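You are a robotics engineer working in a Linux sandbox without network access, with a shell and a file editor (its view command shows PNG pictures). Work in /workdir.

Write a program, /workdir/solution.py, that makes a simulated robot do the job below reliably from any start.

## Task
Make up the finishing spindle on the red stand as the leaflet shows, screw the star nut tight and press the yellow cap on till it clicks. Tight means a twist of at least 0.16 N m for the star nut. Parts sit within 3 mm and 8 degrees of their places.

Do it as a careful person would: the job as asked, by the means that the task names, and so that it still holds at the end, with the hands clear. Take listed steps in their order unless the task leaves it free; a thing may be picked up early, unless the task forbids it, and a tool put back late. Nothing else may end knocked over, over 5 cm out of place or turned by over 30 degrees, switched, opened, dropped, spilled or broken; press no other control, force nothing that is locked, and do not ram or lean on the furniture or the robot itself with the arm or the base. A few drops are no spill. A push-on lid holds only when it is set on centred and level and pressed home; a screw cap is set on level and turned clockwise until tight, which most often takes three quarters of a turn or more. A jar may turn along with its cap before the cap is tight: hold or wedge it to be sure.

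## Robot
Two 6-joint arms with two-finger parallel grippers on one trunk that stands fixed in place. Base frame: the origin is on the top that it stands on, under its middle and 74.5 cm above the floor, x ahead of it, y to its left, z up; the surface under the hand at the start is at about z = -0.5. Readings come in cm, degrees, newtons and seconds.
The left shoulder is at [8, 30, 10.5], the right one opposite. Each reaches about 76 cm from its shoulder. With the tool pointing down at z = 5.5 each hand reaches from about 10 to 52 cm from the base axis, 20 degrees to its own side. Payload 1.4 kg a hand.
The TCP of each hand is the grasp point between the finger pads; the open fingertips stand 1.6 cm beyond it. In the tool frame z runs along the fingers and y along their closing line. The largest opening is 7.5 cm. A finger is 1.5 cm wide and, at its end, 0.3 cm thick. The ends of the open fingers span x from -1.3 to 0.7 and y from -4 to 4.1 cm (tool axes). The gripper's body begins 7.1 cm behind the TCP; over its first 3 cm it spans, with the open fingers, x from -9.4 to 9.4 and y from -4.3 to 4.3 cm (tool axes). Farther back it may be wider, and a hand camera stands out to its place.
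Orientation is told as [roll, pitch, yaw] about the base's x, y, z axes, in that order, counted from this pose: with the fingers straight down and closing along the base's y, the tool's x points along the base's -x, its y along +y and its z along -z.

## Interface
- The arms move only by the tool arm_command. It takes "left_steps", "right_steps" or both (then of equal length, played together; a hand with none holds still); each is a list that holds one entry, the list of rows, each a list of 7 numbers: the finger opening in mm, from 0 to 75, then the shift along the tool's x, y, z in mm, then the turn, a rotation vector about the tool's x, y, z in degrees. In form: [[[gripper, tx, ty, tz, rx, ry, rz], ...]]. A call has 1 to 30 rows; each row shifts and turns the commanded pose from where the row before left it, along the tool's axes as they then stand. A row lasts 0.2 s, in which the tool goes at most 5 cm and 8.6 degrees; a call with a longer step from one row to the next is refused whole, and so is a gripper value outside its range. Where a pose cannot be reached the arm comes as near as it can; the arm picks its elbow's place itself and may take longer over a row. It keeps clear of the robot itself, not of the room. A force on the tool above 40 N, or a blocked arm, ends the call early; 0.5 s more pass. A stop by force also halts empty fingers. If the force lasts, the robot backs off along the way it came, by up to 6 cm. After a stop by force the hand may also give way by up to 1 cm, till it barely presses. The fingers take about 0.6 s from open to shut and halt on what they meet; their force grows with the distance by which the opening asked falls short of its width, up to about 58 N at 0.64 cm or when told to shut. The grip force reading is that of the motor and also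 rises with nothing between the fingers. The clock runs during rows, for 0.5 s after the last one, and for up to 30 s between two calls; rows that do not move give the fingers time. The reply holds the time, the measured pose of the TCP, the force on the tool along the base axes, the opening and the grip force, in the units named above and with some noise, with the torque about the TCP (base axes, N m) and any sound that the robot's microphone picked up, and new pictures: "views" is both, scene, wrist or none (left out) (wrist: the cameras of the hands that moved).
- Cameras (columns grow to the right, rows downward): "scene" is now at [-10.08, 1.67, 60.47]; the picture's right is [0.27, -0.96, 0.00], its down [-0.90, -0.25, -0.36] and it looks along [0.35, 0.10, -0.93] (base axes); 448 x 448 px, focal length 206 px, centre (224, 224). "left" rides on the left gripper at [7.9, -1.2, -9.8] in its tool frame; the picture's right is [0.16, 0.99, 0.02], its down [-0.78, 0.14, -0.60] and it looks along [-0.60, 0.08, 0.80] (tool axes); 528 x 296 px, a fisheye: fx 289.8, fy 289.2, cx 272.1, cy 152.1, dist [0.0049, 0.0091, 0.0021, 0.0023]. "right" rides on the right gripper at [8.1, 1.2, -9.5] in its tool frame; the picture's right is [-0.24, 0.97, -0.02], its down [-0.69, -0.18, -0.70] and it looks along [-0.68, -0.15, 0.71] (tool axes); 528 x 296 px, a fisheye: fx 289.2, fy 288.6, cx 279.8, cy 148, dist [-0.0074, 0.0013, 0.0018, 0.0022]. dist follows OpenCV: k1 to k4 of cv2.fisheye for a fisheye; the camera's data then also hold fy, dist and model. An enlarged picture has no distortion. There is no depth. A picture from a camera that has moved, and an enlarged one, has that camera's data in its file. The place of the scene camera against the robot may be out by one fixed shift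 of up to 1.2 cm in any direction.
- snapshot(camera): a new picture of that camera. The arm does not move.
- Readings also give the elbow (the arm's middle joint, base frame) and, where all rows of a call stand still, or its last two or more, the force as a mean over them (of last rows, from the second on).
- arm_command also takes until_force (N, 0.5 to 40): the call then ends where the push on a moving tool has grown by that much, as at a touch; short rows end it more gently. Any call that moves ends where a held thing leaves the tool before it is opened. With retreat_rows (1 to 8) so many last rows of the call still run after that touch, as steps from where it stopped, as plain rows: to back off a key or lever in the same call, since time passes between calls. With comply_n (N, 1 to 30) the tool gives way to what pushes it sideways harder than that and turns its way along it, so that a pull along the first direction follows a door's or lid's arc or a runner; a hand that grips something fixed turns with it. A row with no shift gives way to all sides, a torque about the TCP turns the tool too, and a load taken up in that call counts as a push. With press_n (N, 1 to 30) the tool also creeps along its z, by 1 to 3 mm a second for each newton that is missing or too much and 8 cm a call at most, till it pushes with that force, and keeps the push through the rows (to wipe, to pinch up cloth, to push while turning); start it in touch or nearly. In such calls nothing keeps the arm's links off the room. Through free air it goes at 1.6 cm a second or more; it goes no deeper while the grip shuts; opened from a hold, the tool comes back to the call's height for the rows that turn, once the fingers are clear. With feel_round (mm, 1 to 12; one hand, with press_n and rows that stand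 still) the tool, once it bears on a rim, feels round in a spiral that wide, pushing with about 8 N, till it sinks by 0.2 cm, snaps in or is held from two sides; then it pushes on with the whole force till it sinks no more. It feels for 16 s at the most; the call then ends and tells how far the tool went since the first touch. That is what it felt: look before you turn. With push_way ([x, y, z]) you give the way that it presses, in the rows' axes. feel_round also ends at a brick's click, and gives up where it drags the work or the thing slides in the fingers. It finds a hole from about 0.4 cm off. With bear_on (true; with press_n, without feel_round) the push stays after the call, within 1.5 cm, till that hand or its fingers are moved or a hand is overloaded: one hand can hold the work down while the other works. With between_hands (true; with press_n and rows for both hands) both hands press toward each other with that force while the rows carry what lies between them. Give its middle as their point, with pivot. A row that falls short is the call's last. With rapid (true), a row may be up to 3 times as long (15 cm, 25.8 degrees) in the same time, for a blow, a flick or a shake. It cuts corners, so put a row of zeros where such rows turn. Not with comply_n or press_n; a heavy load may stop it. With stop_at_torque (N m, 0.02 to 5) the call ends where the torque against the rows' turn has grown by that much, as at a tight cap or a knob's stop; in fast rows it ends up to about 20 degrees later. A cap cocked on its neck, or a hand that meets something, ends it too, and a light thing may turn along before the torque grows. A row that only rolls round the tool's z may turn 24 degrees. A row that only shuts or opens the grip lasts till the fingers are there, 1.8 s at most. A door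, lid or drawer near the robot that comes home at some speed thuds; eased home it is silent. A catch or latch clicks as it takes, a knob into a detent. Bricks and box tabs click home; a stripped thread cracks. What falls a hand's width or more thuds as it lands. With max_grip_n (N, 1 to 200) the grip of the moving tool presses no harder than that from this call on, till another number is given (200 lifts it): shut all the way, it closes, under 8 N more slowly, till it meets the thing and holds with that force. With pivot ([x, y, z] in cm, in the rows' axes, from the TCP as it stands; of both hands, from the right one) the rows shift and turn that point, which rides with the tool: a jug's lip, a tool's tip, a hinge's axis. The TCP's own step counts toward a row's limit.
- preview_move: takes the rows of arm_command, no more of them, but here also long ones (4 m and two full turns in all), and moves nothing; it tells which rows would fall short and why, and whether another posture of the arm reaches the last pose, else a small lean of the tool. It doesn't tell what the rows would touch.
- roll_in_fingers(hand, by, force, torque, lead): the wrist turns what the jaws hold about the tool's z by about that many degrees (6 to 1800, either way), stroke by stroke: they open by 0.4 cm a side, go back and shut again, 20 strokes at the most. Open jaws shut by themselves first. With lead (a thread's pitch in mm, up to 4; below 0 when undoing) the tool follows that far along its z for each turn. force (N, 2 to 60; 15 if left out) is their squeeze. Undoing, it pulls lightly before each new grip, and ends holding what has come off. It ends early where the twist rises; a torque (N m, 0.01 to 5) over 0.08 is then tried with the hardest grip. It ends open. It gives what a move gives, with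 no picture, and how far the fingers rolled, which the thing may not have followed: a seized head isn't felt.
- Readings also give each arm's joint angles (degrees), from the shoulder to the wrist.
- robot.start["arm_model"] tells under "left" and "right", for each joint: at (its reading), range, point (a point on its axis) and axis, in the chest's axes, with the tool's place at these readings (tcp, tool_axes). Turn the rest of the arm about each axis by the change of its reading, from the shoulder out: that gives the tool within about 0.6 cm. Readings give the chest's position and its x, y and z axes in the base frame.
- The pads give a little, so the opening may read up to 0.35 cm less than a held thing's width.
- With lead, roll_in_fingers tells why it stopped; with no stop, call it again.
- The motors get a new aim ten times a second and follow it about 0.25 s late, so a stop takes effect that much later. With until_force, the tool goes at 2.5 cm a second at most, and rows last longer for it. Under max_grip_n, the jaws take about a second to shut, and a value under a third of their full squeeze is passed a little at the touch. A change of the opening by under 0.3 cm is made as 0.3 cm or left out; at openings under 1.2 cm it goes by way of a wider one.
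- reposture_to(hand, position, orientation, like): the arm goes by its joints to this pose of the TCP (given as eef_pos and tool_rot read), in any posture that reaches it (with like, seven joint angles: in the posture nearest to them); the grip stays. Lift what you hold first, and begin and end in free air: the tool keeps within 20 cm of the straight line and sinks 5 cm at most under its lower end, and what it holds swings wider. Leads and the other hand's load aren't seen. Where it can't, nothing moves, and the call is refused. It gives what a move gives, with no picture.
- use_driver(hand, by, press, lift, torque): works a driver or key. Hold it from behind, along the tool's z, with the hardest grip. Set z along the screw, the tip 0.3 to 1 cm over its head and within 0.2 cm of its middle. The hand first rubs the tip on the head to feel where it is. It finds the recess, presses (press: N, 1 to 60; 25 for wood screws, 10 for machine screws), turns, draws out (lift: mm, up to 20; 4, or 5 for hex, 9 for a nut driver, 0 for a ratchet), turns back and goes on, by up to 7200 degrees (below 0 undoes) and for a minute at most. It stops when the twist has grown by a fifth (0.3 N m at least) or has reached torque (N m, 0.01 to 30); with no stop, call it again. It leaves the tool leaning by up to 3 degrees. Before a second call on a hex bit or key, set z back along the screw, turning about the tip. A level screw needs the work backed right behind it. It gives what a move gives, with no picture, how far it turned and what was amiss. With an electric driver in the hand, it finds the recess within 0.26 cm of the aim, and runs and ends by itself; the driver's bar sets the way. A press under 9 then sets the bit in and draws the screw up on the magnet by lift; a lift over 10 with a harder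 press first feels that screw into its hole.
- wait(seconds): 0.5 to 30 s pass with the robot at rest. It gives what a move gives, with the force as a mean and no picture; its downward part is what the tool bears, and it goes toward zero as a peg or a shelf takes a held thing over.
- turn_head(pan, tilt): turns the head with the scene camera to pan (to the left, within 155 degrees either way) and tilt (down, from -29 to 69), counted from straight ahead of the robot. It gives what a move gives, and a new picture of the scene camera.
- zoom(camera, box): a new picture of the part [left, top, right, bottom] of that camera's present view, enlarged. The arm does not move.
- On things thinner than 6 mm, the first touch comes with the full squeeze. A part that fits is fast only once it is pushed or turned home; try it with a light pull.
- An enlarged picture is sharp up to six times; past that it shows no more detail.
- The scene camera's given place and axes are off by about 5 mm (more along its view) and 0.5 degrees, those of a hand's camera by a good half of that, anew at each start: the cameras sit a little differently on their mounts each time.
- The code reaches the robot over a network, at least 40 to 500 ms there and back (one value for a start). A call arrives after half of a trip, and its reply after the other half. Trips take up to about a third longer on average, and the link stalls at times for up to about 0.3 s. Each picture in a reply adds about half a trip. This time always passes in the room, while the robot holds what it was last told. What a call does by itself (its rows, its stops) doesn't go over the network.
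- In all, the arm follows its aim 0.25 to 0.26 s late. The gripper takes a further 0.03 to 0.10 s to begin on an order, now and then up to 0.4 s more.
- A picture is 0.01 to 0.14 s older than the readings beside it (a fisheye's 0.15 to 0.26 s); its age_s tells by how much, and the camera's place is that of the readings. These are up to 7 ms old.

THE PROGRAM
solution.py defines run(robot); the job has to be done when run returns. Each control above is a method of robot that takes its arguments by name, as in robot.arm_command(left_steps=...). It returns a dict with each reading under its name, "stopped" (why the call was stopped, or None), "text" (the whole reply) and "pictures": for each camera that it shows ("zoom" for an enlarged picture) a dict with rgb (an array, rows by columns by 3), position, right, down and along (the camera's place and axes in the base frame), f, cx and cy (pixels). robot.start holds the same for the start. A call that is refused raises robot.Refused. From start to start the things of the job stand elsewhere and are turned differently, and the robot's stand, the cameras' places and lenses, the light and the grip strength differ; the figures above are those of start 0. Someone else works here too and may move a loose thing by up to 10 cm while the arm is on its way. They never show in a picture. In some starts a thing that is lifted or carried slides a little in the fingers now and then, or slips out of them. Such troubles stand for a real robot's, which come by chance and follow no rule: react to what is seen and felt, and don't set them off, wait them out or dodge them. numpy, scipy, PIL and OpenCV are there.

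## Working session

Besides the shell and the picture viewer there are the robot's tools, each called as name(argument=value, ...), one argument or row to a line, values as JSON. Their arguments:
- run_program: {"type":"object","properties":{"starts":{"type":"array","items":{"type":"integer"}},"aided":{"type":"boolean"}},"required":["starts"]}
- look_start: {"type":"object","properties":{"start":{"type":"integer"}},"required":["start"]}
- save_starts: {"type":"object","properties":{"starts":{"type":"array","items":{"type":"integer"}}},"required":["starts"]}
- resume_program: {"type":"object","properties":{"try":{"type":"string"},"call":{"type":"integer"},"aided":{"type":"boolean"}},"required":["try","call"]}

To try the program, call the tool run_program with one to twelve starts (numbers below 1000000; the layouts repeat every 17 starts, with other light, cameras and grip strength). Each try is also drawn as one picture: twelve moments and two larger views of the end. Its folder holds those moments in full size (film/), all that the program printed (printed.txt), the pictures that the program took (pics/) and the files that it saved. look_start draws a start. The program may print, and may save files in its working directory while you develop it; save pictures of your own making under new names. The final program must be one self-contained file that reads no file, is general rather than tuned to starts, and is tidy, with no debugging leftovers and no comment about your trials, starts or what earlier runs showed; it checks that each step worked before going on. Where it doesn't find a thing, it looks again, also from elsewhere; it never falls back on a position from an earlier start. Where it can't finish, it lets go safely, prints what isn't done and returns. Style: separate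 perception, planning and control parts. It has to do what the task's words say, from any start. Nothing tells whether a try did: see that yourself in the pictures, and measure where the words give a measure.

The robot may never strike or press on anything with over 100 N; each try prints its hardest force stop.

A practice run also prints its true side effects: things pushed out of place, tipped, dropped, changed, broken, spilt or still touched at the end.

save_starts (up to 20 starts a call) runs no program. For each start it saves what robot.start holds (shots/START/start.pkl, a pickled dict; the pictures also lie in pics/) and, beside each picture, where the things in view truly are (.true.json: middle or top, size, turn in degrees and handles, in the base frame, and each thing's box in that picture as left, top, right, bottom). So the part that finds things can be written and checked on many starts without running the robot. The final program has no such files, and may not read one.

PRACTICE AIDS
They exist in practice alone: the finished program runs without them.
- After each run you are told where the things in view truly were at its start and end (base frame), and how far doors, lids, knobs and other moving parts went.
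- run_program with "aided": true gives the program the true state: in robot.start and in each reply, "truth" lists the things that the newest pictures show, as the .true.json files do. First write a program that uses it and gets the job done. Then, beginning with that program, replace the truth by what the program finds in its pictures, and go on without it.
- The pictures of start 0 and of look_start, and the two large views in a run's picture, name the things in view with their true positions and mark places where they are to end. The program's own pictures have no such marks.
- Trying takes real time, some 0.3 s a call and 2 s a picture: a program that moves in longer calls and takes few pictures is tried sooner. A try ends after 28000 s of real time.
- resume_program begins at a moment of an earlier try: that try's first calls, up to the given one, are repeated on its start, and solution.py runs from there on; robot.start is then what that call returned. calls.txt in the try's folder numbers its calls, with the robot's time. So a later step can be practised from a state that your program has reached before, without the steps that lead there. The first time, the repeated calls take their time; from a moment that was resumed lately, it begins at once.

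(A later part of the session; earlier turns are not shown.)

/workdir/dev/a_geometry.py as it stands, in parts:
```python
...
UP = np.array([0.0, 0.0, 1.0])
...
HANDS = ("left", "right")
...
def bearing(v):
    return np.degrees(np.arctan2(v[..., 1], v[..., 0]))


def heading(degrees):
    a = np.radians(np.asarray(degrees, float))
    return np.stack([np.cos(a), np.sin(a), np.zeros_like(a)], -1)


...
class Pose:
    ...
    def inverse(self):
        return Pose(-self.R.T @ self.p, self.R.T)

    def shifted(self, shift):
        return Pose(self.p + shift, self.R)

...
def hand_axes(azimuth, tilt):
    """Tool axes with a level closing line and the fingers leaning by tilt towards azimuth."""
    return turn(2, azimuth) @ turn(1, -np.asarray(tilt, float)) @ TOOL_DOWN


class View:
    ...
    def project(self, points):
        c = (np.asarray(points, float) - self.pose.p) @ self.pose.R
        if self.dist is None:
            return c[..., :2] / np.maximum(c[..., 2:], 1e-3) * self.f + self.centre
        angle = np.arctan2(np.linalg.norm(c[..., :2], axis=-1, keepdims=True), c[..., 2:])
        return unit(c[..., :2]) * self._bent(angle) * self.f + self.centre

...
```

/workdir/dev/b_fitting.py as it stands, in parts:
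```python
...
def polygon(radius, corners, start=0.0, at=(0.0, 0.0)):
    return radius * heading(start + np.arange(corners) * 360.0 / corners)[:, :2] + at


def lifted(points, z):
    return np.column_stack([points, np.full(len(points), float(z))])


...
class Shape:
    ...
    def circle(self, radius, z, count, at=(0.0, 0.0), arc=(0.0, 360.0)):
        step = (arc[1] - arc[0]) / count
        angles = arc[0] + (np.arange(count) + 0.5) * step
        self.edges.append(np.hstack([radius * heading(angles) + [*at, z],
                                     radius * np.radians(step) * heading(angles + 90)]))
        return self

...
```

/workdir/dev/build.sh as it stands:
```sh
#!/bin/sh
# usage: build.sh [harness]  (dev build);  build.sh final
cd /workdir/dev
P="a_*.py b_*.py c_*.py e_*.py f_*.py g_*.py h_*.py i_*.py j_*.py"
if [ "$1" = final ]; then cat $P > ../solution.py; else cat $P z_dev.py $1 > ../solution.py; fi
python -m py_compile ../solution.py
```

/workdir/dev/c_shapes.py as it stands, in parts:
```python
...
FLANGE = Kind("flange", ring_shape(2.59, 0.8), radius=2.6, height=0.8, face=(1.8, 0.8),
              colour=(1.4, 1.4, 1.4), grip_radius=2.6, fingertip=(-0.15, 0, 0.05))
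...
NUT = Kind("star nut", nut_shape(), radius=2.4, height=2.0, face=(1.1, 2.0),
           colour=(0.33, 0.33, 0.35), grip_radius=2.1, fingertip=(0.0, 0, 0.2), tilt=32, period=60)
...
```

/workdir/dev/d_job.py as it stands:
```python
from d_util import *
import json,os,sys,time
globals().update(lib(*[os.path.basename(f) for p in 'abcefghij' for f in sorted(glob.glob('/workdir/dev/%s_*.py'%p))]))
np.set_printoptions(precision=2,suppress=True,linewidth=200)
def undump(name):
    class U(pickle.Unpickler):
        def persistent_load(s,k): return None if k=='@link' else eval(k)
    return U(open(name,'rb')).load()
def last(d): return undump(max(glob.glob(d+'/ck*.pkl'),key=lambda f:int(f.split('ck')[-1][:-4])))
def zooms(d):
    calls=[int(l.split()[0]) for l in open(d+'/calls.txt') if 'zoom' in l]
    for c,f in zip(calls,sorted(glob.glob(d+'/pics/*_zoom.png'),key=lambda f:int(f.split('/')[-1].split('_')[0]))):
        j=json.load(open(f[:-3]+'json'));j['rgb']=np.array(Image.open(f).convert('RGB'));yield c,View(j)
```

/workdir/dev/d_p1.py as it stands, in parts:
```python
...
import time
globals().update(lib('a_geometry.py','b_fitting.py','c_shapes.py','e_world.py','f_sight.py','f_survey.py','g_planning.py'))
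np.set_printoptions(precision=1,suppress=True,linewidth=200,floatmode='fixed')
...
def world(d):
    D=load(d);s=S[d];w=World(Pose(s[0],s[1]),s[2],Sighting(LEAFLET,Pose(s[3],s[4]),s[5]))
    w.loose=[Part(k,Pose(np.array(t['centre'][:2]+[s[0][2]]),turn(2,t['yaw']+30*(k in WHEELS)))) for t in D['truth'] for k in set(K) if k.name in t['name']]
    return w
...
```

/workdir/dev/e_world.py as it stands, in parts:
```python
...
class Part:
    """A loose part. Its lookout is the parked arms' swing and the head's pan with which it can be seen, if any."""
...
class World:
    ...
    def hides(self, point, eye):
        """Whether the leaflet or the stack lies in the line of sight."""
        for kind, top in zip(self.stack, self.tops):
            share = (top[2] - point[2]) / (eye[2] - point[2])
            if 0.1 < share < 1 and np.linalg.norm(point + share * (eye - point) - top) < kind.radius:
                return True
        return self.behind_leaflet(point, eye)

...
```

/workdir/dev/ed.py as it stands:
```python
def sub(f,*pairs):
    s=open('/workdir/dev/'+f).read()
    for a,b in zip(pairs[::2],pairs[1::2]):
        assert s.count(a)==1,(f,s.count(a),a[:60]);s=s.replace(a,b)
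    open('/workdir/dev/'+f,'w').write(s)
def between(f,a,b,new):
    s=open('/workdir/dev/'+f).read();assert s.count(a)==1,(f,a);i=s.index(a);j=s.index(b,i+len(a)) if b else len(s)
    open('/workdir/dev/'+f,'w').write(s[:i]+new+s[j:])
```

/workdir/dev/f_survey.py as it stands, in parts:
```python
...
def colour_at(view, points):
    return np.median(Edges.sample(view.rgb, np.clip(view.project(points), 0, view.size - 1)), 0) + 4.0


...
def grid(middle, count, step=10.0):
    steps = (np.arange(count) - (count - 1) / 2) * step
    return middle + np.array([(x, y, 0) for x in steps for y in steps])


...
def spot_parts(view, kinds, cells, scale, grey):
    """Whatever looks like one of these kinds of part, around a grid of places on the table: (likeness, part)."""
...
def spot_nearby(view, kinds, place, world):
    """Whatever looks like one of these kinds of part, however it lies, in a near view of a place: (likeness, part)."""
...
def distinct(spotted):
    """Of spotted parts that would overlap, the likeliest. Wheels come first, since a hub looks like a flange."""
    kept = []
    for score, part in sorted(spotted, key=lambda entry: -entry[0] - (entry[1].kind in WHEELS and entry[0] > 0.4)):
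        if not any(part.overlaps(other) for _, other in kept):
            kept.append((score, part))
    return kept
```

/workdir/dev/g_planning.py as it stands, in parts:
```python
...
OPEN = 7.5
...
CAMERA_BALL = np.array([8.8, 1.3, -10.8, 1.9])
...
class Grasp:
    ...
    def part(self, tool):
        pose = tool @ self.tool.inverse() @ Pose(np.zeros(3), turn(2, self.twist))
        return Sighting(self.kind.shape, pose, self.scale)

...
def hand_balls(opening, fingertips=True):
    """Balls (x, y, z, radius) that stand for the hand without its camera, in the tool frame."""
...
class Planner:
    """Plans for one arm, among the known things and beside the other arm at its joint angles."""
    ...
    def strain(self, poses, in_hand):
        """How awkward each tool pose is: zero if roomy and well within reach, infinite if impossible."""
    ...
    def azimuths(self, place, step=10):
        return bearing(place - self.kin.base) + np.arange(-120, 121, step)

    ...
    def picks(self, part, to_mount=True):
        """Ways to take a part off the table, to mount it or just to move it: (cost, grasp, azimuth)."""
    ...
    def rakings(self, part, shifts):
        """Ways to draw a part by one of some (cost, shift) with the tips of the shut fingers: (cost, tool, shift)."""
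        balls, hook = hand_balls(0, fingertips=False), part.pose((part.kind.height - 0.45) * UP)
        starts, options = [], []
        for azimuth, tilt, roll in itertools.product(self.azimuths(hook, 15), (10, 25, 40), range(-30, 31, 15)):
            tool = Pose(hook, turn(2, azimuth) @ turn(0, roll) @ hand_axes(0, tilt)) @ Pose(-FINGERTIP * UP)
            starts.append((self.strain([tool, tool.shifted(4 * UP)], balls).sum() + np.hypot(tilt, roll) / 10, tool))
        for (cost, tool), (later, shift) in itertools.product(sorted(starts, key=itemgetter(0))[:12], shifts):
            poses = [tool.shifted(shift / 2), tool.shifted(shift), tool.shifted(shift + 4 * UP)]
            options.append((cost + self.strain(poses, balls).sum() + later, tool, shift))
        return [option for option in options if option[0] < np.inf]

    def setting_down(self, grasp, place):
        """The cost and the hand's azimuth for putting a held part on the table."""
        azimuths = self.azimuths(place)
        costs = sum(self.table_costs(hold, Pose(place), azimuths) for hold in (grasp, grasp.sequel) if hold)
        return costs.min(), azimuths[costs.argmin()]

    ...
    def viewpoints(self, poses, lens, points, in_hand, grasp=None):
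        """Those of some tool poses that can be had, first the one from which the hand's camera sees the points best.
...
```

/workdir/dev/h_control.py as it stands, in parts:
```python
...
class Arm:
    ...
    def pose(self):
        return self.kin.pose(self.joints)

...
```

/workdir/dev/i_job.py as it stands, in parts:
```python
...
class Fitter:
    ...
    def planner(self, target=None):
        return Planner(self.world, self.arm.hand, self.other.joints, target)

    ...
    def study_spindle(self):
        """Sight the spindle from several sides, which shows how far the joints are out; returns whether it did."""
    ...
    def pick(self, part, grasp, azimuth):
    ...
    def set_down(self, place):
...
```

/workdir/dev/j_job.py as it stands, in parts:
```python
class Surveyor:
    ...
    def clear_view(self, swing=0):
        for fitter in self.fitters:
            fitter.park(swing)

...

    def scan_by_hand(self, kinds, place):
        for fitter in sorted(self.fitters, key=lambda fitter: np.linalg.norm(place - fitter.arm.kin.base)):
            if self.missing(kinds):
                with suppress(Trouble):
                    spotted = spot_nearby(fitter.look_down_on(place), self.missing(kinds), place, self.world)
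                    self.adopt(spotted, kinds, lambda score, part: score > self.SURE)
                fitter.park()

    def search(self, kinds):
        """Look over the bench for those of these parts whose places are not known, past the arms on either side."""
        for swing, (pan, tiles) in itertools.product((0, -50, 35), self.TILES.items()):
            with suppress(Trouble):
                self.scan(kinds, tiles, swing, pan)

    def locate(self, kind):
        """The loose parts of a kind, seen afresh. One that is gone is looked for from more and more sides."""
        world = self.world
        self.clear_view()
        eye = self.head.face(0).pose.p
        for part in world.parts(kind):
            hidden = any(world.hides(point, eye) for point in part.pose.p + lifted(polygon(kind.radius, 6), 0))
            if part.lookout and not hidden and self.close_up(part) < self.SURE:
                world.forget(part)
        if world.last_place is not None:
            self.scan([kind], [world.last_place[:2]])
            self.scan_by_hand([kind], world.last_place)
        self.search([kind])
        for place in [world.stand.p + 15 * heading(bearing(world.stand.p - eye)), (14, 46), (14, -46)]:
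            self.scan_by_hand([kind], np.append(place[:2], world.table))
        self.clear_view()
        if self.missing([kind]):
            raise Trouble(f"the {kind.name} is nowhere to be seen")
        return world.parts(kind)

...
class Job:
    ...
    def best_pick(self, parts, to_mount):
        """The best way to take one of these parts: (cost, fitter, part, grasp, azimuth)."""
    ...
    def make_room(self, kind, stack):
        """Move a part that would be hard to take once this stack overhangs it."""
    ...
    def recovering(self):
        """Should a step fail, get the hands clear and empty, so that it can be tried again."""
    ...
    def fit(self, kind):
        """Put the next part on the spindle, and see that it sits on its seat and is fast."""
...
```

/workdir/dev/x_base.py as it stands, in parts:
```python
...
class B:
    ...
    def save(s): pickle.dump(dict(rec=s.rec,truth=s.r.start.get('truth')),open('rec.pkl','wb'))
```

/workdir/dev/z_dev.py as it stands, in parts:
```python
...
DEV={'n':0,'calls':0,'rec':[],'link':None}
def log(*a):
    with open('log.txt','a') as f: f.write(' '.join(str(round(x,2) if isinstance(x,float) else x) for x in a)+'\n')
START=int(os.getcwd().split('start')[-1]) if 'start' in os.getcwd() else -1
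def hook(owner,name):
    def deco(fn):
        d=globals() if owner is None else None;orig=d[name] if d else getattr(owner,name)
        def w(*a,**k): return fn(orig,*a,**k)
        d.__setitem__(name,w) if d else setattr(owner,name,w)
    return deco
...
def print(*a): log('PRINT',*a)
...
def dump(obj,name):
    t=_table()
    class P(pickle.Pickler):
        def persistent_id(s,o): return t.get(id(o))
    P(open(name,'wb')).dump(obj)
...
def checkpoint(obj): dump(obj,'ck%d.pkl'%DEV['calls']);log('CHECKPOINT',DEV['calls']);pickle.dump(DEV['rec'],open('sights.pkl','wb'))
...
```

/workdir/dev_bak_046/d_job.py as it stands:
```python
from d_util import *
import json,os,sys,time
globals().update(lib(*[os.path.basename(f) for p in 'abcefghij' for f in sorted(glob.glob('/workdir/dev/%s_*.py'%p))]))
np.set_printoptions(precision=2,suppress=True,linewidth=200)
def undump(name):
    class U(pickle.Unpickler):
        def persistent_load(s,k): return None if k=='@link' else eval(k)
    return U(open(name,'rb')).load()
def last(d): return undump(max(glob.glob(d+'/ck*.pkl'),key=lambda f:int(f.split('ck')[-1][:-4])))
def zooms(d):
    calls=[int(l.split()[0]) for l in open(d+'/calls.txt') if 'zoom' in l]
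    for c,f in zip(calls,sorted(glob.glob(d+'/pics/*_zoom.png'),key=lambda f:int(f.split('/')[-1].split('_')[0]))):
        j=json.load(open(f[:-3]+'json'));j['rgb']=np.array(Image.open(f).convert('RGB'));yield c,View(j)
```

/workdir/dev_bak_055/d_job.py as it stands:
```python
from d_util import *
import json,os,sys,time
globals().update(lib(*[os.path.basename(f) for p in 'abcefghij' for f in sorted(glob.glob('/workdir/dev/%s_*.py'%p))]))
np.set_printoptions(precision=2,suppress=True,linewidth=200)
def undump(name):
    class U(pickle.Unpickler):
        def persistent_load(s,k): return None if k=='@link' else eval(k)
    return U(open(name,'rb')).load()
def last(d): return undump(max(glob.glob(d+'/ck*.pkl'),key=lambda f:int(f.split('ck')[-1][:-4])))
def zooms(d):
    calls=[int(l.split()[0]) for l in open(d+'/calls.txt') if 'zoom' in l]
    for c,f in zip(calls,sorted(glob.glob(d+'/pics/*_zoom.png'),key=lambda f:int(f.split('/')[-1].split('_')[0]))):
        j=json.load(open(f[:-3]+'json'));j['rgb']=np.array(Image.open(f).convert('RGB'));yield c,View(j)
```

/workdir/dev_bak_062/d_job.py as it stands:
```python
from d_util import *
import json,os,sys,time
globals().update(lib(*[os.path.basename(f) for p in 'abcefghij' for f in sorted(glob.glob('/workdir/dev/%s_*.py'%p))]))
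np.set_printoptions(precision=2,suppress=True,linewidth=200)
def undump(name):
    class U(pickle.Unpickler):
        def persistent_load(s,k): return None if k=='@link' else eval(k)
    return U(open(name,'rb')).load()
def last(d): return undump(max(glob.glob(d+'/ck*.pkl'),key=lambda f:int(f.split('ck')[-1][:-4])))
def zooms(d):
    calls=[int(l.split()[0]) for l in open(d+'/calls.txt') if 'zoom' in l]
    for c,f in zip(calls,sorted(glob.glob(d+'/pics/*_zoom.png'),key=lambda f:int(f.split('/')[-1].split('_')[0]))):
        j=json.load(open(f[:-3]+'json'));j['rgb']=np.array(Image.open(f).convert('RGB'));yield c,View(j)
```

View /workdir/pics/m.png

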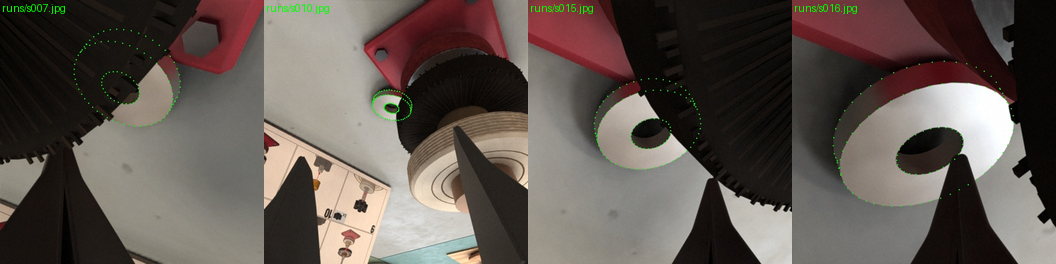

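```bash
cd /workdir && python - <<'E'
import sys;sys.path.insert(0,'/workdir/dev')
from ed import sub
sub('g_planning.py','''        starts, options = [], []
''','''        rim, starts, options = part.pose(lifted(polygon(part.kind.radius, 8), 0)), [], []
''','''            starts.append((self.strain([tool, tool.shifted(4 * UP)], balls).sum() + np.hypot(tilt, roll) / 10, tool))
''','''            over = tool.shifted(4 * UP)
            hidden = np.mean([self.world.hides(point, over(CAMERA_BALL[:3] * [1, 0, 1])) for point in rim])
            starts.append((self.strain([tool, over], balls).sum() + 30 * hidden + np.hypot(tilt, roll) / 10, tool))
''')
sub('j_job.py','''    def scan_by_hand(self, kinds, place):
''','''    def scan_by_hand(self, kinds, place):
        place = np.append(place[:2], self.world.table)
''','''self.scan_by_hand([kind], np.append(place[:2], world.table))''','''self.scan_by_hand([kind], place)''')
E
cat > dev/x15.py <<'E'
@hook(Fitter,'set_down')
def _(o,s,p): log('   set_down',s.arm.grasp.kind.name,p);o(s,p)
@hook(Fitter,'look_down_on')
def _(o,s,p):
    log('   hand scan',p);v=o(s,p);dump((v,p,s.world),'hs%d.pkl'%DEV['calls']);return v
@hook(Job,'work')
def _(o,j):
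    # practice only: lay a later part next to the bare shaft, build the stack over it, then recover it
    w=j.world;rng=np.random.default_rng(START)
    j.surveyor.search(j.order);j.surveyor.clear_view()
    j.fitters=[f for f in j.fitters if f.study_spindle() or f.study_spindle()]
    step=[6,7,6,8][START%4];kind=j.order[step]
    for st,k in enumerate(j.order[2:],2): j.make_room(k,j.order[:st])
    for _ in range(3):
      with j.recovering():
        c,f,*pick=j.best_pick(j.surveyor.locate(kind),True);f.pick(*pick)
        for _ in range(400):
            p=w.stand.p+rng.uniform(kind.radius+4.2,8.5)*heading(rng.uniform(0,360));loc=np.abs(w.stand.inverse()(p)[:2])
            if loc.min()>3: continue
            p=p+UP*1.5*(loc.max()<6.5+kind.radius);q=Part(kind,Pose(p))
            if f.planner().setting_down(f.arm.grasp,p)[0]<20 and not any(Planner(replace(w,loose=[],stack=j.order[:step]),h).picks(q,False) for h in HANDS): break
        else: log('PRINT no trap');return
        log('NOTE trap',kind.name,p-w.stand.p);f.set_down(p);break
    trapped=w.loose.pop()
    if kind is FLANGE: w.loose=[x for x in w.loose]
    try:
        for k in j.order[:step]: j.fit(k)
        w.last_place=None;log('NOTE recover');j.fit(kind);print('is made up')
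    finally: checkpoint(j)
@hook(None,'run')
def _(o,robot):
    try: o(robot)
    except Exception: log(traceback.format_exc())
E
dev/build.sh x15.py && grep -n "def stand_shape" -A10 dev/c_shapes.py; cat lss
```

```text
35:def stand_shape():
36-    wide, top = polygon(6.5 * 2 ** 0.5, 4, 45), polygon(6.1 * 2 ** 0.5, 4, 45)
37-    shape = Shape().block(wide, 0.4, wide, 0.95).block(wide, 0.95, top, 1.4)
38-    shape.loop(wide, 0.5, 16).loop(wide, 0.95, 16).loop(top, 1.4, 16)
39-    for at in polygon(5 * 2 ** 0.5, 4, 45):
40-        bolt = polygon(0.7, 6, 30, at)
41-        shape.block(bolt, 1.4, bolt, 1.85).loop(bolt, 1.4, 2).loop(bolt, 1.85, 2)
42-    shape.barrel(4.0, 1.4, 2.6, 2.6).circle(4.0, 1.4, 32).circle(2.6, 2.6, 32)
43-    shape.barrel(1.8, 2.6, 1.8, COLLAR).circle(1.8, 2.6, 32).circle(1.8, COLLAR, 32)
44-    return shape.add(shaft_shape(TIP - COLLAR), TIP)
45-
#!/bin/sh
python ls.py "$@" | sed -E 's/ h-?0\.[0-9]//g; s/\|([a-z]{3})[0-9]+/|\1/g; s/T0\.[01][0-9]? //; s/\([0-9]+ snap\)/snap/; s/\|[a-z]{3} [LR][0-9]+ \|/|/g; s/\|[a-z]{3} [LR][0-9]+ \|/|/g; s/\|[a-z]{3} [LR][0-9]+ \|/|/g' | cut -c1-420
```

run_program(
  starts=[600,601,602,603,604,606,607,609],
  aided=true,
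)

```text
start 600: the program ran to its end; ended at 1340 s after 902 calls; force stops 0; side effects: none; picture: runs/071_start600/film.png
truly, at the start (base frame, cm): spindle flange middle [29.4, 16.0, -0.3], turned -117.0 degrees; scouring drum middle [16.6, -18.2, 1.1], turned 147.0 degrees; short spacer middle [38.3, 3.2, 0.0], turned 30.0 degrees; bristle wheel middle [38.9, -48.4, 1.1], turned -119.0 degrees; long spacer middle [30.5, -27.1, 0.4], turned -43.0 degrees; calico mop middle [29.1, 32.1, 1.1], turned -6.0 degrees; spindle flange middle [9.8, -9.1, -0.3], turned 32.0 degrees; star nut middle [41.6, -21.3, 0.3], turned 107.0 degrees; thread cap middle [8.2, 9.8, 0.3], turned -66.0 degrees; spindle leaflet middle [58.4, 0.0, 11.6], turned -94.0 degrees; sandal footbed middle [30.8, 65.5, 2.4], turned 4.0 degrees; sole cement tin middle [76.2, 54.4, 4.5], turned 73.0 degrees
truly, at the end (base frame, cm): spindle flange middle [33.7, -10.7, 0.5], turned -160.0 degrees; scouring drum middle [26.7, -11.7, 4.6], turned 154.0 degrees; short spacer middle [26.8, -11.7, 7.0], turned 6.0 degrees; bristle wheel middle [26.7, -11.6, 9.5], turned -26.0 degrees; calico mop middle [26.7, -11.6, 15.0], turned -87.0 degrees; star nut middle [41.6, -21.3, 0.3], turned 107.0 degrees; thread cap middle [8.2, 9.8, 0.3], turned -66.0 degrees

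start 601: the program ran to its end; ended at 1612 s after 927 calls; force stops 0; side effects: none; picture: runs/071_start601/film.png
truly, at the start (base frame, cm): spindle flange middle [21.7, -0.1, -0.4], turned 127.0 degrees; scouring drum middle [11.0, 15.1, 1.1], turned -63.0 degrees; short spacer middle [32.7, 30.9, -0.1], turned -92.0 degrees; bristle wheel middle [43.6, -54.9, 1.1], turned 56.0 degrees; long spacer middle [30.1, 12.2, 0.3], turned 30.0 degrees; calico mop middle [48.4, -33.1, 1.1], turned 177.0 degrees; spindle flange middle [37.7, -13.8, -0.4], turned 129.0 degrees; star nut middle [29.7, 21.7, 0.2], turned 102.0 degrees; thread cap middle [42.6, -19.9, 0.2], turned -67.0 degrees; spindle leaflet middle [56.1, -4.6, 11.5], turned -91.0 degrees; sandal footbed middle [21.0, 62.7, 2.0], turned -16.0 degrees; burnishing wax tin middle [68.2, -61.1, 2.0], turned -153.0 degrees; sole cement tin middle [79.3, 48.4, 4.6], turned 80.0 degrees
truly, at the end (base frame, cm): spindle flange middle [24.6, -11.6, 18.3], turned 113.0 degrees; scouring drum middle [24.6, -11.6, 4.9], turned -86.0 degrees; short spacer middle [24.6, -11.6, 7.5], turned -172.0 degrees; bristle wheel middle [24.6, -11.6, 10.0], turned 155.0 degrees; long spacer middle [24.6, -11.6, 13.0], turned 12.0 degrees; calico mop middle [24.6, -11.6, 16.0], turned -82.0 degrees; star nut middle [34.2, -8.8, 0.2], turned 72.0 degrees; thread cap middle [42.6, -19.9, 0.2], turned -67.0 degrees; sandal footbed middle [21.0, 62.7, 2.0], turned -16.0 degrees

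start 602: the program ran to its end; ended at 1437 s after 847 calls; force stops 0; side effects: none; picture: runs/071_start602/film.png
truly, at the start (base frame, cm): spindle flange middle [28.4, 22.8, -0.6], turned 51.0 degrees; scouring drum middle [8.3, -13.9, 0.9], turned -34.0 degrees; short spacer middle [26.1, -2.9, -0.3], turned 73.0 degrees; bristle wheel middle [33.4, 54.1, 0.9], turned 117.0 degrees; long spacer middle [31.0, 37.4, 0.1], turned 122.0 degrees; calico mop middle [32.4, -14.4, 0.9], turned 32.0 degrees; spindle flange middle [36.5, 0.7, -0.6], turned 21.0 degrees; star nut middle [16.9, 2.7, 0.0], turned -111.0 degrees; thread cap middle [23.1, 34.7, 0.0], turned 27.0 degrees; spindle leaflet middle [59.7, 15.8, 12.2], turned -106.0 degrees; burnishing wax tin middle [65.7, -46.8, 2.1], turned -134.0 degrees
truly, at the end (base frame, cm): spindle flange middle [28.4, 10.9, 2.3], turned 63.0 degrees; scouring drum middle [28.3, 10.9, 4.5], turned 25.0 degrees; bristle wheel middle [28.4, 10.9, 9.5], turned 25.0 degrees; long spacer middle [28.4, 10.9, 12.4], turned 57.0 degrees; calico mop middle [28.4, 10.9, 15.3], turned 25.0 degrees; spindle flange middle [35.5, 9.5, 0.2], turned 60.0 degrees; star nut middle [16.9, 2.7, 0.0], turned -111.0 degrees; thread cap middle [23.1, 34.7, 0.0], turned 27.0 degrees; spindle leaflet middle [59.7, 15.8, 12.2], turned -106.0 degrees

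start 603: the program ran to its end; ended at 1331 s after 651 calls; force stops 0; side effects: none; picture: runs/071_start603/film.png
truly, at the start (base frame, cm): spindle flange middle [29.2, 10.6, 0.1], turned -155.0 degrees; scouring drum middle [30.3, -54.7, 1.6], turned -59.0 degrees; short spacer middle [13.4, -23.6, 0.4], turned -166.0 degrees; bristle wheel middle [24.4, 37.4, 1.6], turned -35.0 degrees; long spacer middle [16.4, 4.7, 0.8], turned -21.0 degrees; calico mop middle [31.8, -36.4, 1.6], turned 51.0 degrees; spindle flange middle [30.7, -23.0, 0.1], turned 117.0 degrees; star nut middle [32.8, 1.1, 0.7], turned 81.0 degrees; thread cap middle [12.0, 11.8, 0.7], turned 90.0 degrees; spindle leaflet middle [55.8, -3.9, 12.4], turned -102.0 degrees; sandal footbed middle [43.4, 61.0, 2.8], turned 11.0 degrees; burnishing wax tin middle [58.5, -57.3, 2.7], turned -135.0 degrees; jute platform middle [41.0, 72.8, 1.8], turned 11.0 degrees
truly, at the end (base frame, cm): spindle flange middle [26.1, -9.0, 3.1], turned 170.0 degrees; scouring drum middle [26.1, -8.9, 5.4], turned 27.0 degrees; bristle wheel middle [26.1, -8.9, 10.5], turned -154.0 degrees; calico mop middle [26.1, -8.9, 16.4], turned 146.0 degrees; spindle flange middle [26.1, -9.0, 18.6], turned 156.0 degrees; star nut middle [26.1, -8.9, 20.1], turned 161.0 degrees; thread cap middle [20.6, -7.6, 1.9], turned -14.0 degrees; sandal footbed middle [43.4, 61.0, 2.8], turned 11.0 degrees

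start 604: the program ran to its end; ended at 781 s after 518 calls; force stops 0; side effects: none; picture: runs/071_start604/film.png
truly, at the start (base frame, cm): spindle flange middle [20.0, -13.8, -0.3], turned 158.0 degrees; scouring drum middle [46.6, -49.6, 1.1], turned 24.0 degrees; short spacer middle [10.5, -1.3, -0.1], turned 58.0 degrees; bristle wheel middle [30.2, 22.8, 1.1], turned 109.0 degrees; long spacer middle [37.9, 1.4, 0.3], turned -139.0 degrees; calico mop middle [32.5, -35.7, 1.1], turned 45.0 degrees; spindle flange middle [16.8, -26.3, -0.3], turned 66.0 degrees; star nut middle [23.8, 11.1, 0.2], turned -109.0 degrees; thread cap middle [23.8, 5.7, 0.2], turned 7.0 degrees; spindle leaflet middle [53.8, 5.8, 12.5], turned -90.0 degrees; burnishing wax tin middle [66.9, -45.7, 2.3], turned -101.0 degrees
truly, at the end (base frame, cm): spindle flange middle [27.3, -3.7, 17.8], turned 175.0 degrees; scouring drum middle [27.3, -3.6, 4.8], turned 95.0 degrees; bristle wheel middle [27.4, -3.7, 9.8], turned 93.0 degrees; long spacer middle [27.3, -3.7, 12.7], turned -131.0 degrees; calico mop middle [27.3, -3.6, 15.6], turned 94.0 degrees; star nut middle [23.8, 11.1, 0.2], turned -109.0 degrees; thread cap middle [23.8, 5.7, 0.2], turned 7.0 degrees; spindle leaflet middle [53.8, 5.8, 12.5], turned -90.0 degrees

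start 606: the program ran to its end; ended at 656 s after 454 calls; force stops 0; side effects: none; picture: runs/071_start606/film.png
truly, at the start (base frame, cm): spindle flange middle [36.9, 15.6, -0.1], turned -109.0 degrees; scouring drum middle [25.7, -26.7, 1.3], turned 179.0 degrees; short spacer middle [11.0, -18.0, 0.1], turned -36.0 degrees; bristle wheel middle [39.4, 37.0, 1.3], turned -61.0 degrees; long spacer middle [29.7, 39.3, 0.5], turned -57.0 degrees; calico mop middle [23.1, -43.6, 1.3], turned 167.0 degrees; spindle flange middle [35.6, -11.0, -0.1], turned -19.0 degrees; star nut middle [25.3, 25.1, 0.4], turned -81.0 degrees; thread cap middle [13.7, 1.6, 0.4], turned 8.0 degrees; spindle leaflet middle [55.2, -14.6, 11.8], turned -83.0 degrees; burnishing wax tin middle [60.3, -51.4, 2.2], turned -123.0 degrees; sandal footbed middle [43.6, 70.2, 2.4], turned -6.0 degrees
truly, at the end (base frame, cm): spindle flange middle [24.9, -5.3, 18.5], turned -112.0 degrees; scouring drum middle [25.0, -5.3, 5.1], turned -96.0 degrees; bristle wheel middle [25.0, -5.3, 10.3], turned -158.0 degrees; long spacer middle [25.0, -5.2, 13.2], turned -134.0 degrees; calico mop middle [25.0, -5.3, 16.2], turned -157.0 degrees; star nut middle [25.3, 25.1, 0.4], turned -81.0 degrees; thread cap middle [13.7, 1.6, 0.4], turned 8.0 degrees; spindle leaflet middle [55.2, -14.6, 11.8], turned -83.0 degrees

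start 607: the program ran to its end; ended at 1389 s after 710 calls; force stops 0; side effects: none; picture: runs/071_start607/film.png
truly, at the start (base frame, cm): spindle flange middle [19.5, -19.1, -0.1], turned 173.0 degrees; scouring drum middle [39.0, -23.0, 1.2], turned -128.0 degrees; short spacer middle [24.8, 10.0, 0.1], turned -64.0 degrees; bristle wheel middle [37.1, 47.1, 1.2], turned 11.0 degrees; long spacer middle [36.1, 3.1, 0.5], turned 84.0 degrees; calico mop middle [43.7, -41.3, 1.2], turned -78.0 degrees; spindle flange middle [26.0, -32.7, -0.1], turned -100.0 degrees; star nut middle [14.7, 21.8, 0.4], turned -40.0 degrees; thread cap middle [31.4, 8.0, 0.4], turned 105.0 degrees; spindle leaflet middle [57.5, -10.1, 11.8], turned -84.0 degrees; burnishing wax tin middle [62.6, -47.7, 2.7], turned -48.0 degrees; sandal footbed middle [33.5, 72.4, 2.6], turned 2.0 degrees
truly, at the end (base frame, cm): scouring drum middle [26.0, -4.1, 4.8], turned -28.0 degrees; bristle wheel middle [26.1, -4.1, 9.6], turned -89.0 degrees; long spacer middle [26.1, -4.1, 12.3], turned 85.0 degrees; calico mop middle [26.0, -4.1, 15.1], turned 32.0 degrees; spindle flange middle [26.0, -4.1, 17.2], turned -7.0 degrees; star nut middle [26.0, -4.1, 18.6], turned 104.0 degrees; thread cap middle [34.0, -4.0, 0.4], turned 137.0 degrees; spindle leaflet middle [57.5, -10.1, 11.8], turned -84.0 degrees

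start 609: the program ran to its end; ended at 1370 s after 718 calls; force stops 0; side effects: none; picture: runs/071_start609/film.png
truly, at the start (base frame, cm): spindle flange middle [21.7, 9.5, 0.2], turned -131.0 degrees; scouring drum middle [19.3, -24.8, 1.6], turned -97.0 degrees; short spacer middle [15.1, -4.5, 0.5], turned -149.0 degrees; bristle wheel middle [35.0, 40.1, 1.6], turned -24.0 degrees; long spacer middle [38.9, 4.4, 0.9], turned 116.0 degrees; calico mop middle [26.3, -57.1, 1.6], turned -132.0 degrees; spindle flange middle [35.8, -25.2, 0.2], turned 112.0 degrees; star nut middle [34.6, 24.1, 0.8], turned 128.0 degrees; thread cap middle [12.5, -14.6, 0.8], turned 131.0 degrees; spindle leaflet middle [54.3, -5.2, 13.0], turned -101.0 degrees; burnishing wax tin middle [63.5, -55.0, 3.1], turned -149.0 degrees; sandal footbed middle [36.6, 65.6, 2.8], turned -1.0 degrees
truly, at the end (base frame, cm): scouring drum middle [25.1, -11.0, 5.1], turned -91.0 degrees; bristle wheel middle [25.1, -11.0, 9.9], turned -91.0 degrees; long spacer middle [25.0, -11.0, 12.7], turned 86.0 degrees; calico mop middle [25.1, -11.0, 15.5], turned 29.0 degrees; spindle flange middle [25.1, -11.0, 17.6], turned 148.0 degrees; star nut middle [25.1, -11.0, 19.0], turned 1.0 degrees; thread cap middle [12.5, -14.6, 0.8], turned 131.0 degrees
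```

```bash
cd /workdir && for d in runs/071_*; do echo "== $d"; grep "NOTE\|PRINT\|Error\|Trouble:" $d/log.txt | cut -c1-140 | uniq | head -16; done
```

```text
== runs/071_start600
NOTE trap flange [7.16 0.24 1.5 ]
PRINT Setback: the calico mop is not where it was seen.
NOTE recover
PRINT Setback: the flange is nowhere to be seen.
PRINT Setback: the flange is not where it was seen.
PRINT Setback: the flange is nowhere to be seen.
PRINT The spindle is not made up: the flange could not be put on.
== runs/071_start601
NOTE trap star nut [8.17 0.14 1.5 ]
PRINT Setback: the left arm did not finish a move: stopped in row 5 (left hand): the held thing left the tool; the commanded pose is now the
NOTE recover
NOTE toppled
PRINT Setback: the star nut is nowhere to be seen.
NOTE toppled
PRINT Setback: the star nut is nowhere to be seen.
NOTE toppled
PRINT Setback: the star nut is nowhere to be seen.
NOTE toppled
PRINT Setback: the star nut is nowhere to be seen.
NOTE toppled
PRINT Setback: the star nut is nowhere to be seen.
PRINT The spindle is not made up: the star nut could not be put on.
== runs/071_start602
NOTE trap flange [ 7.26 -1.04  1.5 ]
NOTE recover
PRINT Setback: the flange is nowhere to be seen.
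PRINT The spindle is not made up: the flange could not be put on.
== runs/071_start603
NOTE trap thread cap [-5.75  1.58  1.5 ]
NOTE recover
PRINT Setback: the thread cap is out of reach.
PRINT The spindle is not made up: the thread cap could not be put on.
== runs/071_start604
PRINT Setback: the flange is not where it was seen.
PRINT Setback: the left arm did not finish a move: out of reach.
PRINT Setback: the right arm did not finish a move: stopped in row 10 (right hand): the held thing left the tool; the commanded pose is now 
NOTE recover
PRINT is made up
PRINT The spindle is made up: the star nut is tight and the cap has clicked.
== runs/071_start606
NOTE trap flange [6.69 1.92 1.5 ]
NOTE recover
NOTE rake left flange [33.23 -4.34  0.35] axis [-0.02 -0.52 -0.85] y [ 0.32  0.81 -0.5 ] shift [ 2.5   4.33 -0.97]
PRINT is made up
PRINT The spindle is made up: the star nut is tight and the cap has clicked.
== runs/071_start607
NOTE trap thread cap [6.97 0.42 1.5 ]
PRINT Setback: the right arm did not finish a move: stopped in row 6 (right hand): the held thing left the tool; the commanded pose is now t
NOTE recover
NOTE rake left thread cap [32.75 -4.61  0.04] axis [-0.16 -0.5  -0.85] y [ 0.52  0.69 -0.5 ] shift [4.33 2.5  0.07]
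PRINT Setback: the left hand has no place to look from.
PRINT The spindle is not made up: the thread cap could not be put on.
== runs/071_start609
NOTE trap star nut [8.15 0.19 1.5 ]
PRINT Setback: the right arm did not finish a move: stopped in row 6 (right hand): the held thing left the tool; the commanded pose is now t
NOTE recover
NOTE toppled
NOTE rake left star nut [ 33.67 -10.42  -0.03] axis [-0.19 -0.49 -0.85] y [ 0.56  0.66 -0.5 ] shift [2.5  4.33 0.02]
PRINT is made up
PRINT The spindle is made up: the star nut is tight and the cap has clicked.
```

```bash
cd /workdir/dev && cat > d_h5.py <<'E'
from d_job import *
T={600:([33.7,-10.7,.5],[26.7,-11.6],FLANGE),601:([34.2,-8.8,.2],[24.6,-11.6],NUT),602:([35.5,9.5,.2],[28.4,10.9],FLANGE)}
ims=[]
for s,(t,st,k) in T.items():
    n=0
    for f in sorted(glob.glob('/workdir/runs/071_start%d/hs*.pkl'%s),key=lambda f:int(f.split('hs')[-1][:-4])):
        view,place,w=undump(f)
        if np.linalg.norm(place-w.stand.p)>17 or len(w.stack)<6: continue
        tt=np.array(t)+[*(w.stand.p[:2]-st),0];px=view.project(tt)
        grey=colour_at(view,grid(place,15,2))
        r=distinct(spot_parts(view,[k],grid(place,5,6),w.scale,grey))[:3]
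        print(s,f.split('/')[-1],'cam',view.pose.p-w.stand.p,'grey',grey,[('%.2f'%a,'%.0f'%np.linalg.norm((p.pose.p-tt)[:2]),w.hides(p.pose.p,view.pose.p)*1) for a,p in r],'->',[('%.2f'%a,'%.0f'%np.linalg.norm((p.pose.p-tt)[:2])) for a,p in spot_nearby(view,[k],place,w)])
        im=view.rgb.copy();cv2.circle(im,tuple(px.astype(int)),40,(0,255,0),2);cv2.putText(im,'%d %s'%(s,f.split('/')[-1]),(5,25),0,.9,(0,255,0),2);ims.append(cv2.resize(im,(300,300),interpolation=cv2.INTER_AREA));n+=1
        if n==4: break
    ims+=[ims[0]*0]*(4-n)
Image.fromarray(np.vstack([np.hstack(ims[i:i+4]) for i in range(0,12,4)])).save('/workdir/pics/m.png')
E
python d_h5.py | sed "s/np.int64//g; s/'//g"; grep -n "hand scan\|PRINT\|NOTE\|best_pick" ../runs/071_start607/log.txt | awk '/recover/{f=1} f' | cut -c1-130 | head -20
```

```text
600 hs390.pkl cam [ -5.07 -19.18  26.58] grey [126. 108.  96.] [(0.29, 21, (1)), (0.06, 13, (0))] -> [(0.13, 13)]
600 hs472.pkl cam [ -5.32 -19.03  26.49] grey [122. 104.  93.] [(0.28, 21, (1)), (0.09, 13, (0))] -> [(0.20, 13)]
600 hs632.pkl cam [ -5.16 -18.84  26.22] grey [118. 101.  90.] [(0.30, 21, (1)), (0.07, 13, (0))] -> [(0.22, 13)]
600 hs715.pkl cam [ -5.09 -18.97  26.21] grey [141. 121. 107.] [(0.30, 21, (1)), (-0.00, 13, (0))] -> [(0.21, 13)]
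601 hs487.pkl cam [ -5.05 -19.04  26.54] grey [122. 113. 109.] [(0.48, 1, (0)), (0.10, 21, (1)), (0.09, 20, (1))] -> [(0.48, 1)]
601 hs573.pkl cam [ -5.07 -18.99  26.51] grey [122. 114. 109.] [(0.49, 0, (0)), (0.14, 21, (1)), (0.13, 21, (1))] -> [(0.49, 0)]
601 hs655.pkl cam [ -5.15 -19.12  26.48] grey [114. 107. 102.] [(0.50, 0, (0)), (0.17, 20, (1)), (0.13, 21, (1))] -> [(0.51, 0)]
601 hs735.pkl cam [ -5.19 -19.09  26.51] grey [124. 115. 110.] [(0.50, 1, (0)), (0.07, 21, (1)), (0.03, 21, (1))] -> [(0.51, 0)]
602 hs407.pkl cam [-4.84 19.14 26.  ] grey [147. 143. 141.] [(0.23, 20, (1)), (-0.10, 6, (0))] -> [(0.02, 9)]
602 hs490.pkl cam [-4.58 19.45 26.03] grey [156. 152. 150.] [(0.25, 20, (1)), (0.07, 21, (1)), (-0.12, 6, (0))] -> [(0.03, 9)]
602 hs573.pkl cam [-4.62 19.48 26.06] grey [140. 136. 134.] [(0.26, 20, (1)), (-0.15, 6, (0))] -> [(-0.06, 8)]
602 hs658.pkl cam [-4.71 19.25 26.26] grey [149. 145. 143.] [(0.25, 20, (1)), (-0.14, 6, (0)), (-0.18, 8, 1)] -> [(0.03, 9)]
676:NOTE recover
683:   hand scan [39.93 -6.52  0.11]
691:   best_pick True
692:   best_pick False
693:NOTE rake left thread cap [32.75 -4.61  0.04] axis [-0.16 -0.5  -0.85] y [ 0.52  0.69 -0.5 ] shift [4.33 2.5  0.07]
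707:   hand scan [36.94 -1.82  0.04]
714:   best_pick True
715:   best_pick False 24.67 left [32.81 -4.66 -0.04] tilt -26.0 az 57.73
717:PRINT Setback: the left hand has no place to look from.
720:   best_pick True
721:   best_pick False 24.67 left [32.81 -4.66 -0.04] tilt -26.0 az 57.73
723:PRINT Setback: the left hand has no place to look from.
726:   best_pick True
727:   best_pick False 24.67 left [32.81 -4.66 -0.04] tilt -26.0 az 57.73
729:PRINT Setback: the left hand has no place to look from.
732:   best_pick True
733:   best_pick False 24.67 left [32.81 -4.66 -0.04] tilt -26.0 az 57.73
735:PRINT Setback: the left hand has no place to look from.
738:   best_pick True
739:   best_pick False 24.67 left [32.81 -4.66 -0.04] tilt -26.0 az 57.73
```

View /workdir/pics/m.png

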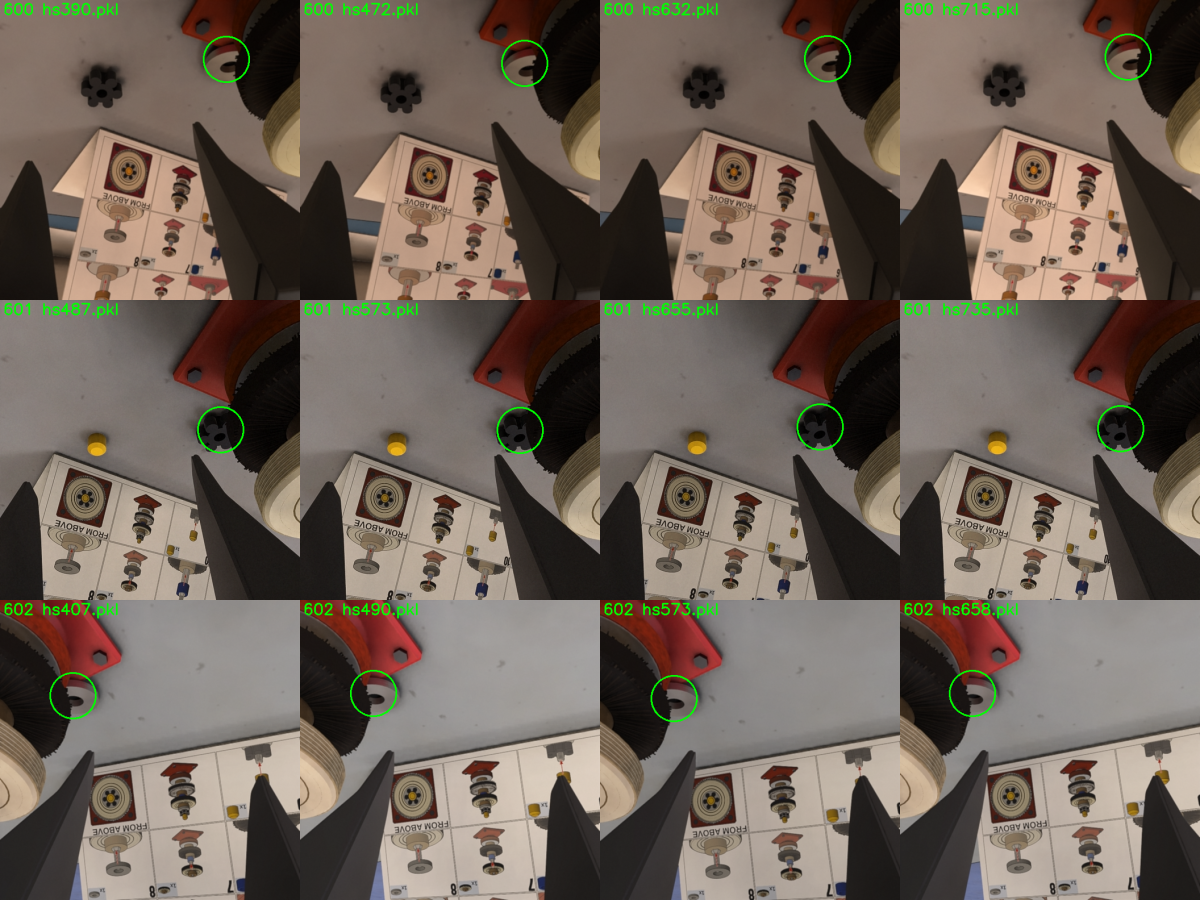

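```bash
cd /workdir/dev && cat > d_h6.py <<'E'
from d_job import *
for s in (600,601,602,603,607):
    j=last('/workdir/runs/071_start%d'%s);w=j.world;eye=np.array([-10,1.7,60.5]);u=heading(bearing(w.stand.p-eye))
    test=np.vstack([w.stand.p+7.5*u+lifted(polygon(2.5,16),.8)])
    for f in j.fitters:
        pl=Planner(w,f.arm.hand);out=[]
        for back,opts in ((15,[(22, 15), (17, 5), (13, -5)]),(10,[(22, 15), (17, 5), (13, -5)]),(15,[(22, 15), (17, 5), (13, -5),(18,-10),(18,-25)]),(10,[(22, 15), (17, 5), (13, -5),(18,-10),(18,-25)])):
            place=w.stand.p+back*u
            poses=[Pose(place, hand_axes(azimuth, tilt)) @ Pose(np.array([distance / 2 - 3, 0, -distance])) for distance, tilt in opts for azimuth in pl.azimuths(place, 20)]
            v=pl.viewpoints(poses,f.arm.lens,place+np.vstack([lifted(polygon(r,8),0) for r in (3,6)]),hand_balls(OPEN))
            if not v: out.append('none');continue
            c=(v[0]@f.arm.lens.pose).p;out.append('%s n%d hid %.2f'%((c-w.stand.p).round().astype(int),len(v),np.mean([w.hides(p,c) for p in test])))
        print(s,f.arm.hand[0],' | '.join(out))
E
python d_h6.py; grep -A4 "hand scan" ../runs/071_start602/log.txt | grep -v "sight" | cut -c1-140 | sed -n 1,14p
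```

```text
600 l none | none | none | none
600 r [ -5 -19  26] n11 hid 0.00 | [ -9 -19  26] n6 hid 0.00 | [ -5 -19  26] n13 hid 0.00 | [ -9 -19  26] n8 hid 0.00
601 l none | none | none | none
601 r [14  4 24] n16 hid 0.00 | [ -8 -20  26] n5 hid 0.00 | [14  4 24] n19 hid 0.00 | [ -8 -20  26] n7 hid 0.00
602 l [-4 19 26] n10 hid 0.00 | [-8 19 26] n4 hid 0.00 | [-4 19 26] n12 hid 0.00 | [-8 19 26] n6 hid 0.00
602 r none | none | none | none
603 l none | none | none | none
603 r [ -3 -20  27] n8 hid 0.00 | [ -7 -21  27] n3 hid 0.00 | [ -3 -20  27] n9 hid 0.00 | [ -7 -21  27] n5 hid 0.00
607 l [ 4 18 27] n1 hid 0.00 | [ 1 20 27] n1 hid 0.00 | [ 4 18 27] n1 hid 0.00 | [ 1 20 27] n1 hid 0.00
607 r [ -1 -21  27] n6 hid 0.00 | [ -4 -21  27] n3 hid 0.00 | [ -1 -21  27] n7 hid 0.00 | [ -4 -21  27] n4 hid 0.00
   hand scan [42.35 14.85 -0.5 ]
  l swing #406 t698 [32.26 24.18 18.63] miss [-0.21  0.24 -0.05] g 7.48 lag [-0.26  1.15 -2.01  1.88  0.93  1.07] -+-+++
  l swing #409 t704 [31.9  34.55 35.02] miss [-0.1  -0.03 -0.26] g 7.48 lag [ 0.24 -0.67  0.79 -1.66 -0.8  -1.  ] +-+---
   hand scan [42.35 14.85 -0.5 ]
  r swing #411 t709 [ 31.91 -34.71  35.14] miss [-0.08 -0.13 -0.13] g 7.44 lag [ 0.38 -0.45  0.5  -0.97 -0.26  0.89] +-+--+
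   hand scan [14.  46.  -0.5]
  l swing #414 t716 [12.12 47.14 12.69] miss [ 0.01 -0.26 -0.06] g 7.48 lag [ 0.86  0.74  0.87  1.17 -0.73  1.28] ++++-+
--
   hand scan [14.  46.  -0.5]
   hand scan [ 14.  -46.   -0.5]
  r swing #421 t734 [ 16.08 -45.64  12.86] miss [-0.18 -0.31  0.1 ] g 7.44 lag [-0.6   0.58  0.82  1.11 -0.89  0.86] -+++-+
  r swing #425 t744 [ 31.92 -34.03  35.12] miss [-0.08  0.55 -0.15] g 7.44 lag [ 0.31 -0.11 -1.83 -1.18  0.81 -1.05] +---+-
   hand scan [ 14.  -46.   -0.5]
PRINT Setback: the flange is nowhere to be seen.
```

```bash
cd /workdir/dev && cat > d_h6.py <<'E'
from d_job import *
B=[(22, 15), (17, 5), (13, -5)]
for s in (600,601,602,603,604,606,607,609):
    j=last('/workdir/runs/071_start%d'%s);w=j.world;eye=np.array([-10,1.7,60.5]);b=bearing(w.stand.p-eye);u=heading(b)
    tests=[w.stand.p+7*u+a*heading(b+90)+lifted(polygon(2.5,16),.8) for a in (-3.5,0,3.5)]
    for f in j.fitters:
        pl=Planner(w,f.arm.hand);out=[]
        for back,opts,step in ((15,B,20),(15,B+[(26,25)],20),(13,B+[(26,25)],20),(13,B+[(26,25)],10)):
            place=w.stand.p+back*u
            poses=[Pose(place, hand_axes(azimuth, tilt)) @ Pose(np.array([distance / 2 - 3, 0, -distance])) for distance, tilt in opts for azimuth in pl.azimuths(place, step)]
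            v=pl.viewpoints(poses,f.arm.lens,place+lifted(polygon(6,8),0),hand_balls(OPEN))
            if not v: out.append('none');continue
            c=(v[0]@f.arm.lens.pose).p;out.append('%s n%d %s'%((c-w.stand.p).round().astype(int),len(v),' '.join('%d'%sum(w.hides(p,c) for p in t) for t in tests)))
        print(s,f.arm.hand[0],' | '.join(out))
E
python d_h6.py
```

```text
600 l none | [ 3 24 25] n2 7 0 0 | [ 1 25 25] n3 7 0 0 | [ 1 25 25] n7 7 0 0
600 r [ -5 -19  26] n11 0 0 5 | [-16 -14  25] n14 0 6 13 | [ -7 -19  26] n10 0 0 5 | [-15 -20  25] n22 0 0 7
601 l none | [ 5 25 25] n2 5 0 0 | [ 3 26 25] n3 6 0 0 | [-2 24 25] n7 10 3 0
601 r [14  4 24] n16 0 0 0 | [14  4 24] n18 0 0 0 | [ 9  4 24] n18 2 0 0 | [10  5 24] n34 0 0 0
602 l [-4 19 26] n10 5 0 0 | [-10  24  24] n13 4 0 0 | [-6 19 26] n12 6 0 0 | [-14  20  24] n24 8 0 0
602 r none | [ -6 -20  24] n2 0 6 16 | [  1 -26  24] n3 0 0 4 | [ -4 -24  24] n7 0 2 9
603 l none | [ 3 25 25] n2 4 0 0 | [ 2 26 25] n2 5 0 0 | [-3 23 25] n5 9 3 0
603 r [ -3 -20  27] n8 0 0 3 | [-15 -17  25] n10 0 4 11 | [ -5 -20  27] n7 0 0 3 | [-13 -22  25] n17 0 0 6
604 l [ 3 19 26] n1 5 0 0 | [-1 25 25] n4 5 0 0 | [-2 26 25] n6 5 0 0 | [-2 26 25] n12 5 0 0
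604 r [  0 -20  26] n2 0 0 4 | [-12 -18  25] n5 0 5 10 | [ -6 -26  25] n7 0 0 2 | [-10 -23  25] n14 0 0 6
606 l [ 4 18 26] n1 5 0 0 | [-7 19 25] n4 16 6 0 | [ 0 26 25] n6 5 0 0 | [-4 23 25] n11 9 2 0
606 r [ -1 -20  26] n6 0 0 2 | [-13 -17  25] n9 0 4 10 | [ -7 -26  25] n11 0 0 0 | [-11 -22  25] n21 0 0 6
607 l [ 4 18 27] n1 4 0 0 | [-7 19 25] n4 15 6 0 | [ 0 26 25] n6 5 0 0 | [-4 24 25] n11 9 2 0
607 r [ -1 -21  27] n6 0 0 4 | [-13 -18  25] n9 0 5 10 | [ -7 -27  25] n10 0 0 2 | [-11 -23  25] n19 0 0 6
609 l none | [ 4 25 25] n2 5 0 0 | [ 3 26 25] n3 6 0 0 | [-2 24 25] n7 10 4 0
609 r [ -4 -20  27] n13 0 0 3 | [-16 -16  25] n15 0 4 11 | [ -6 -20  27] n14 0 0 4 | [-15 -21  25] n27 0 0 7
```

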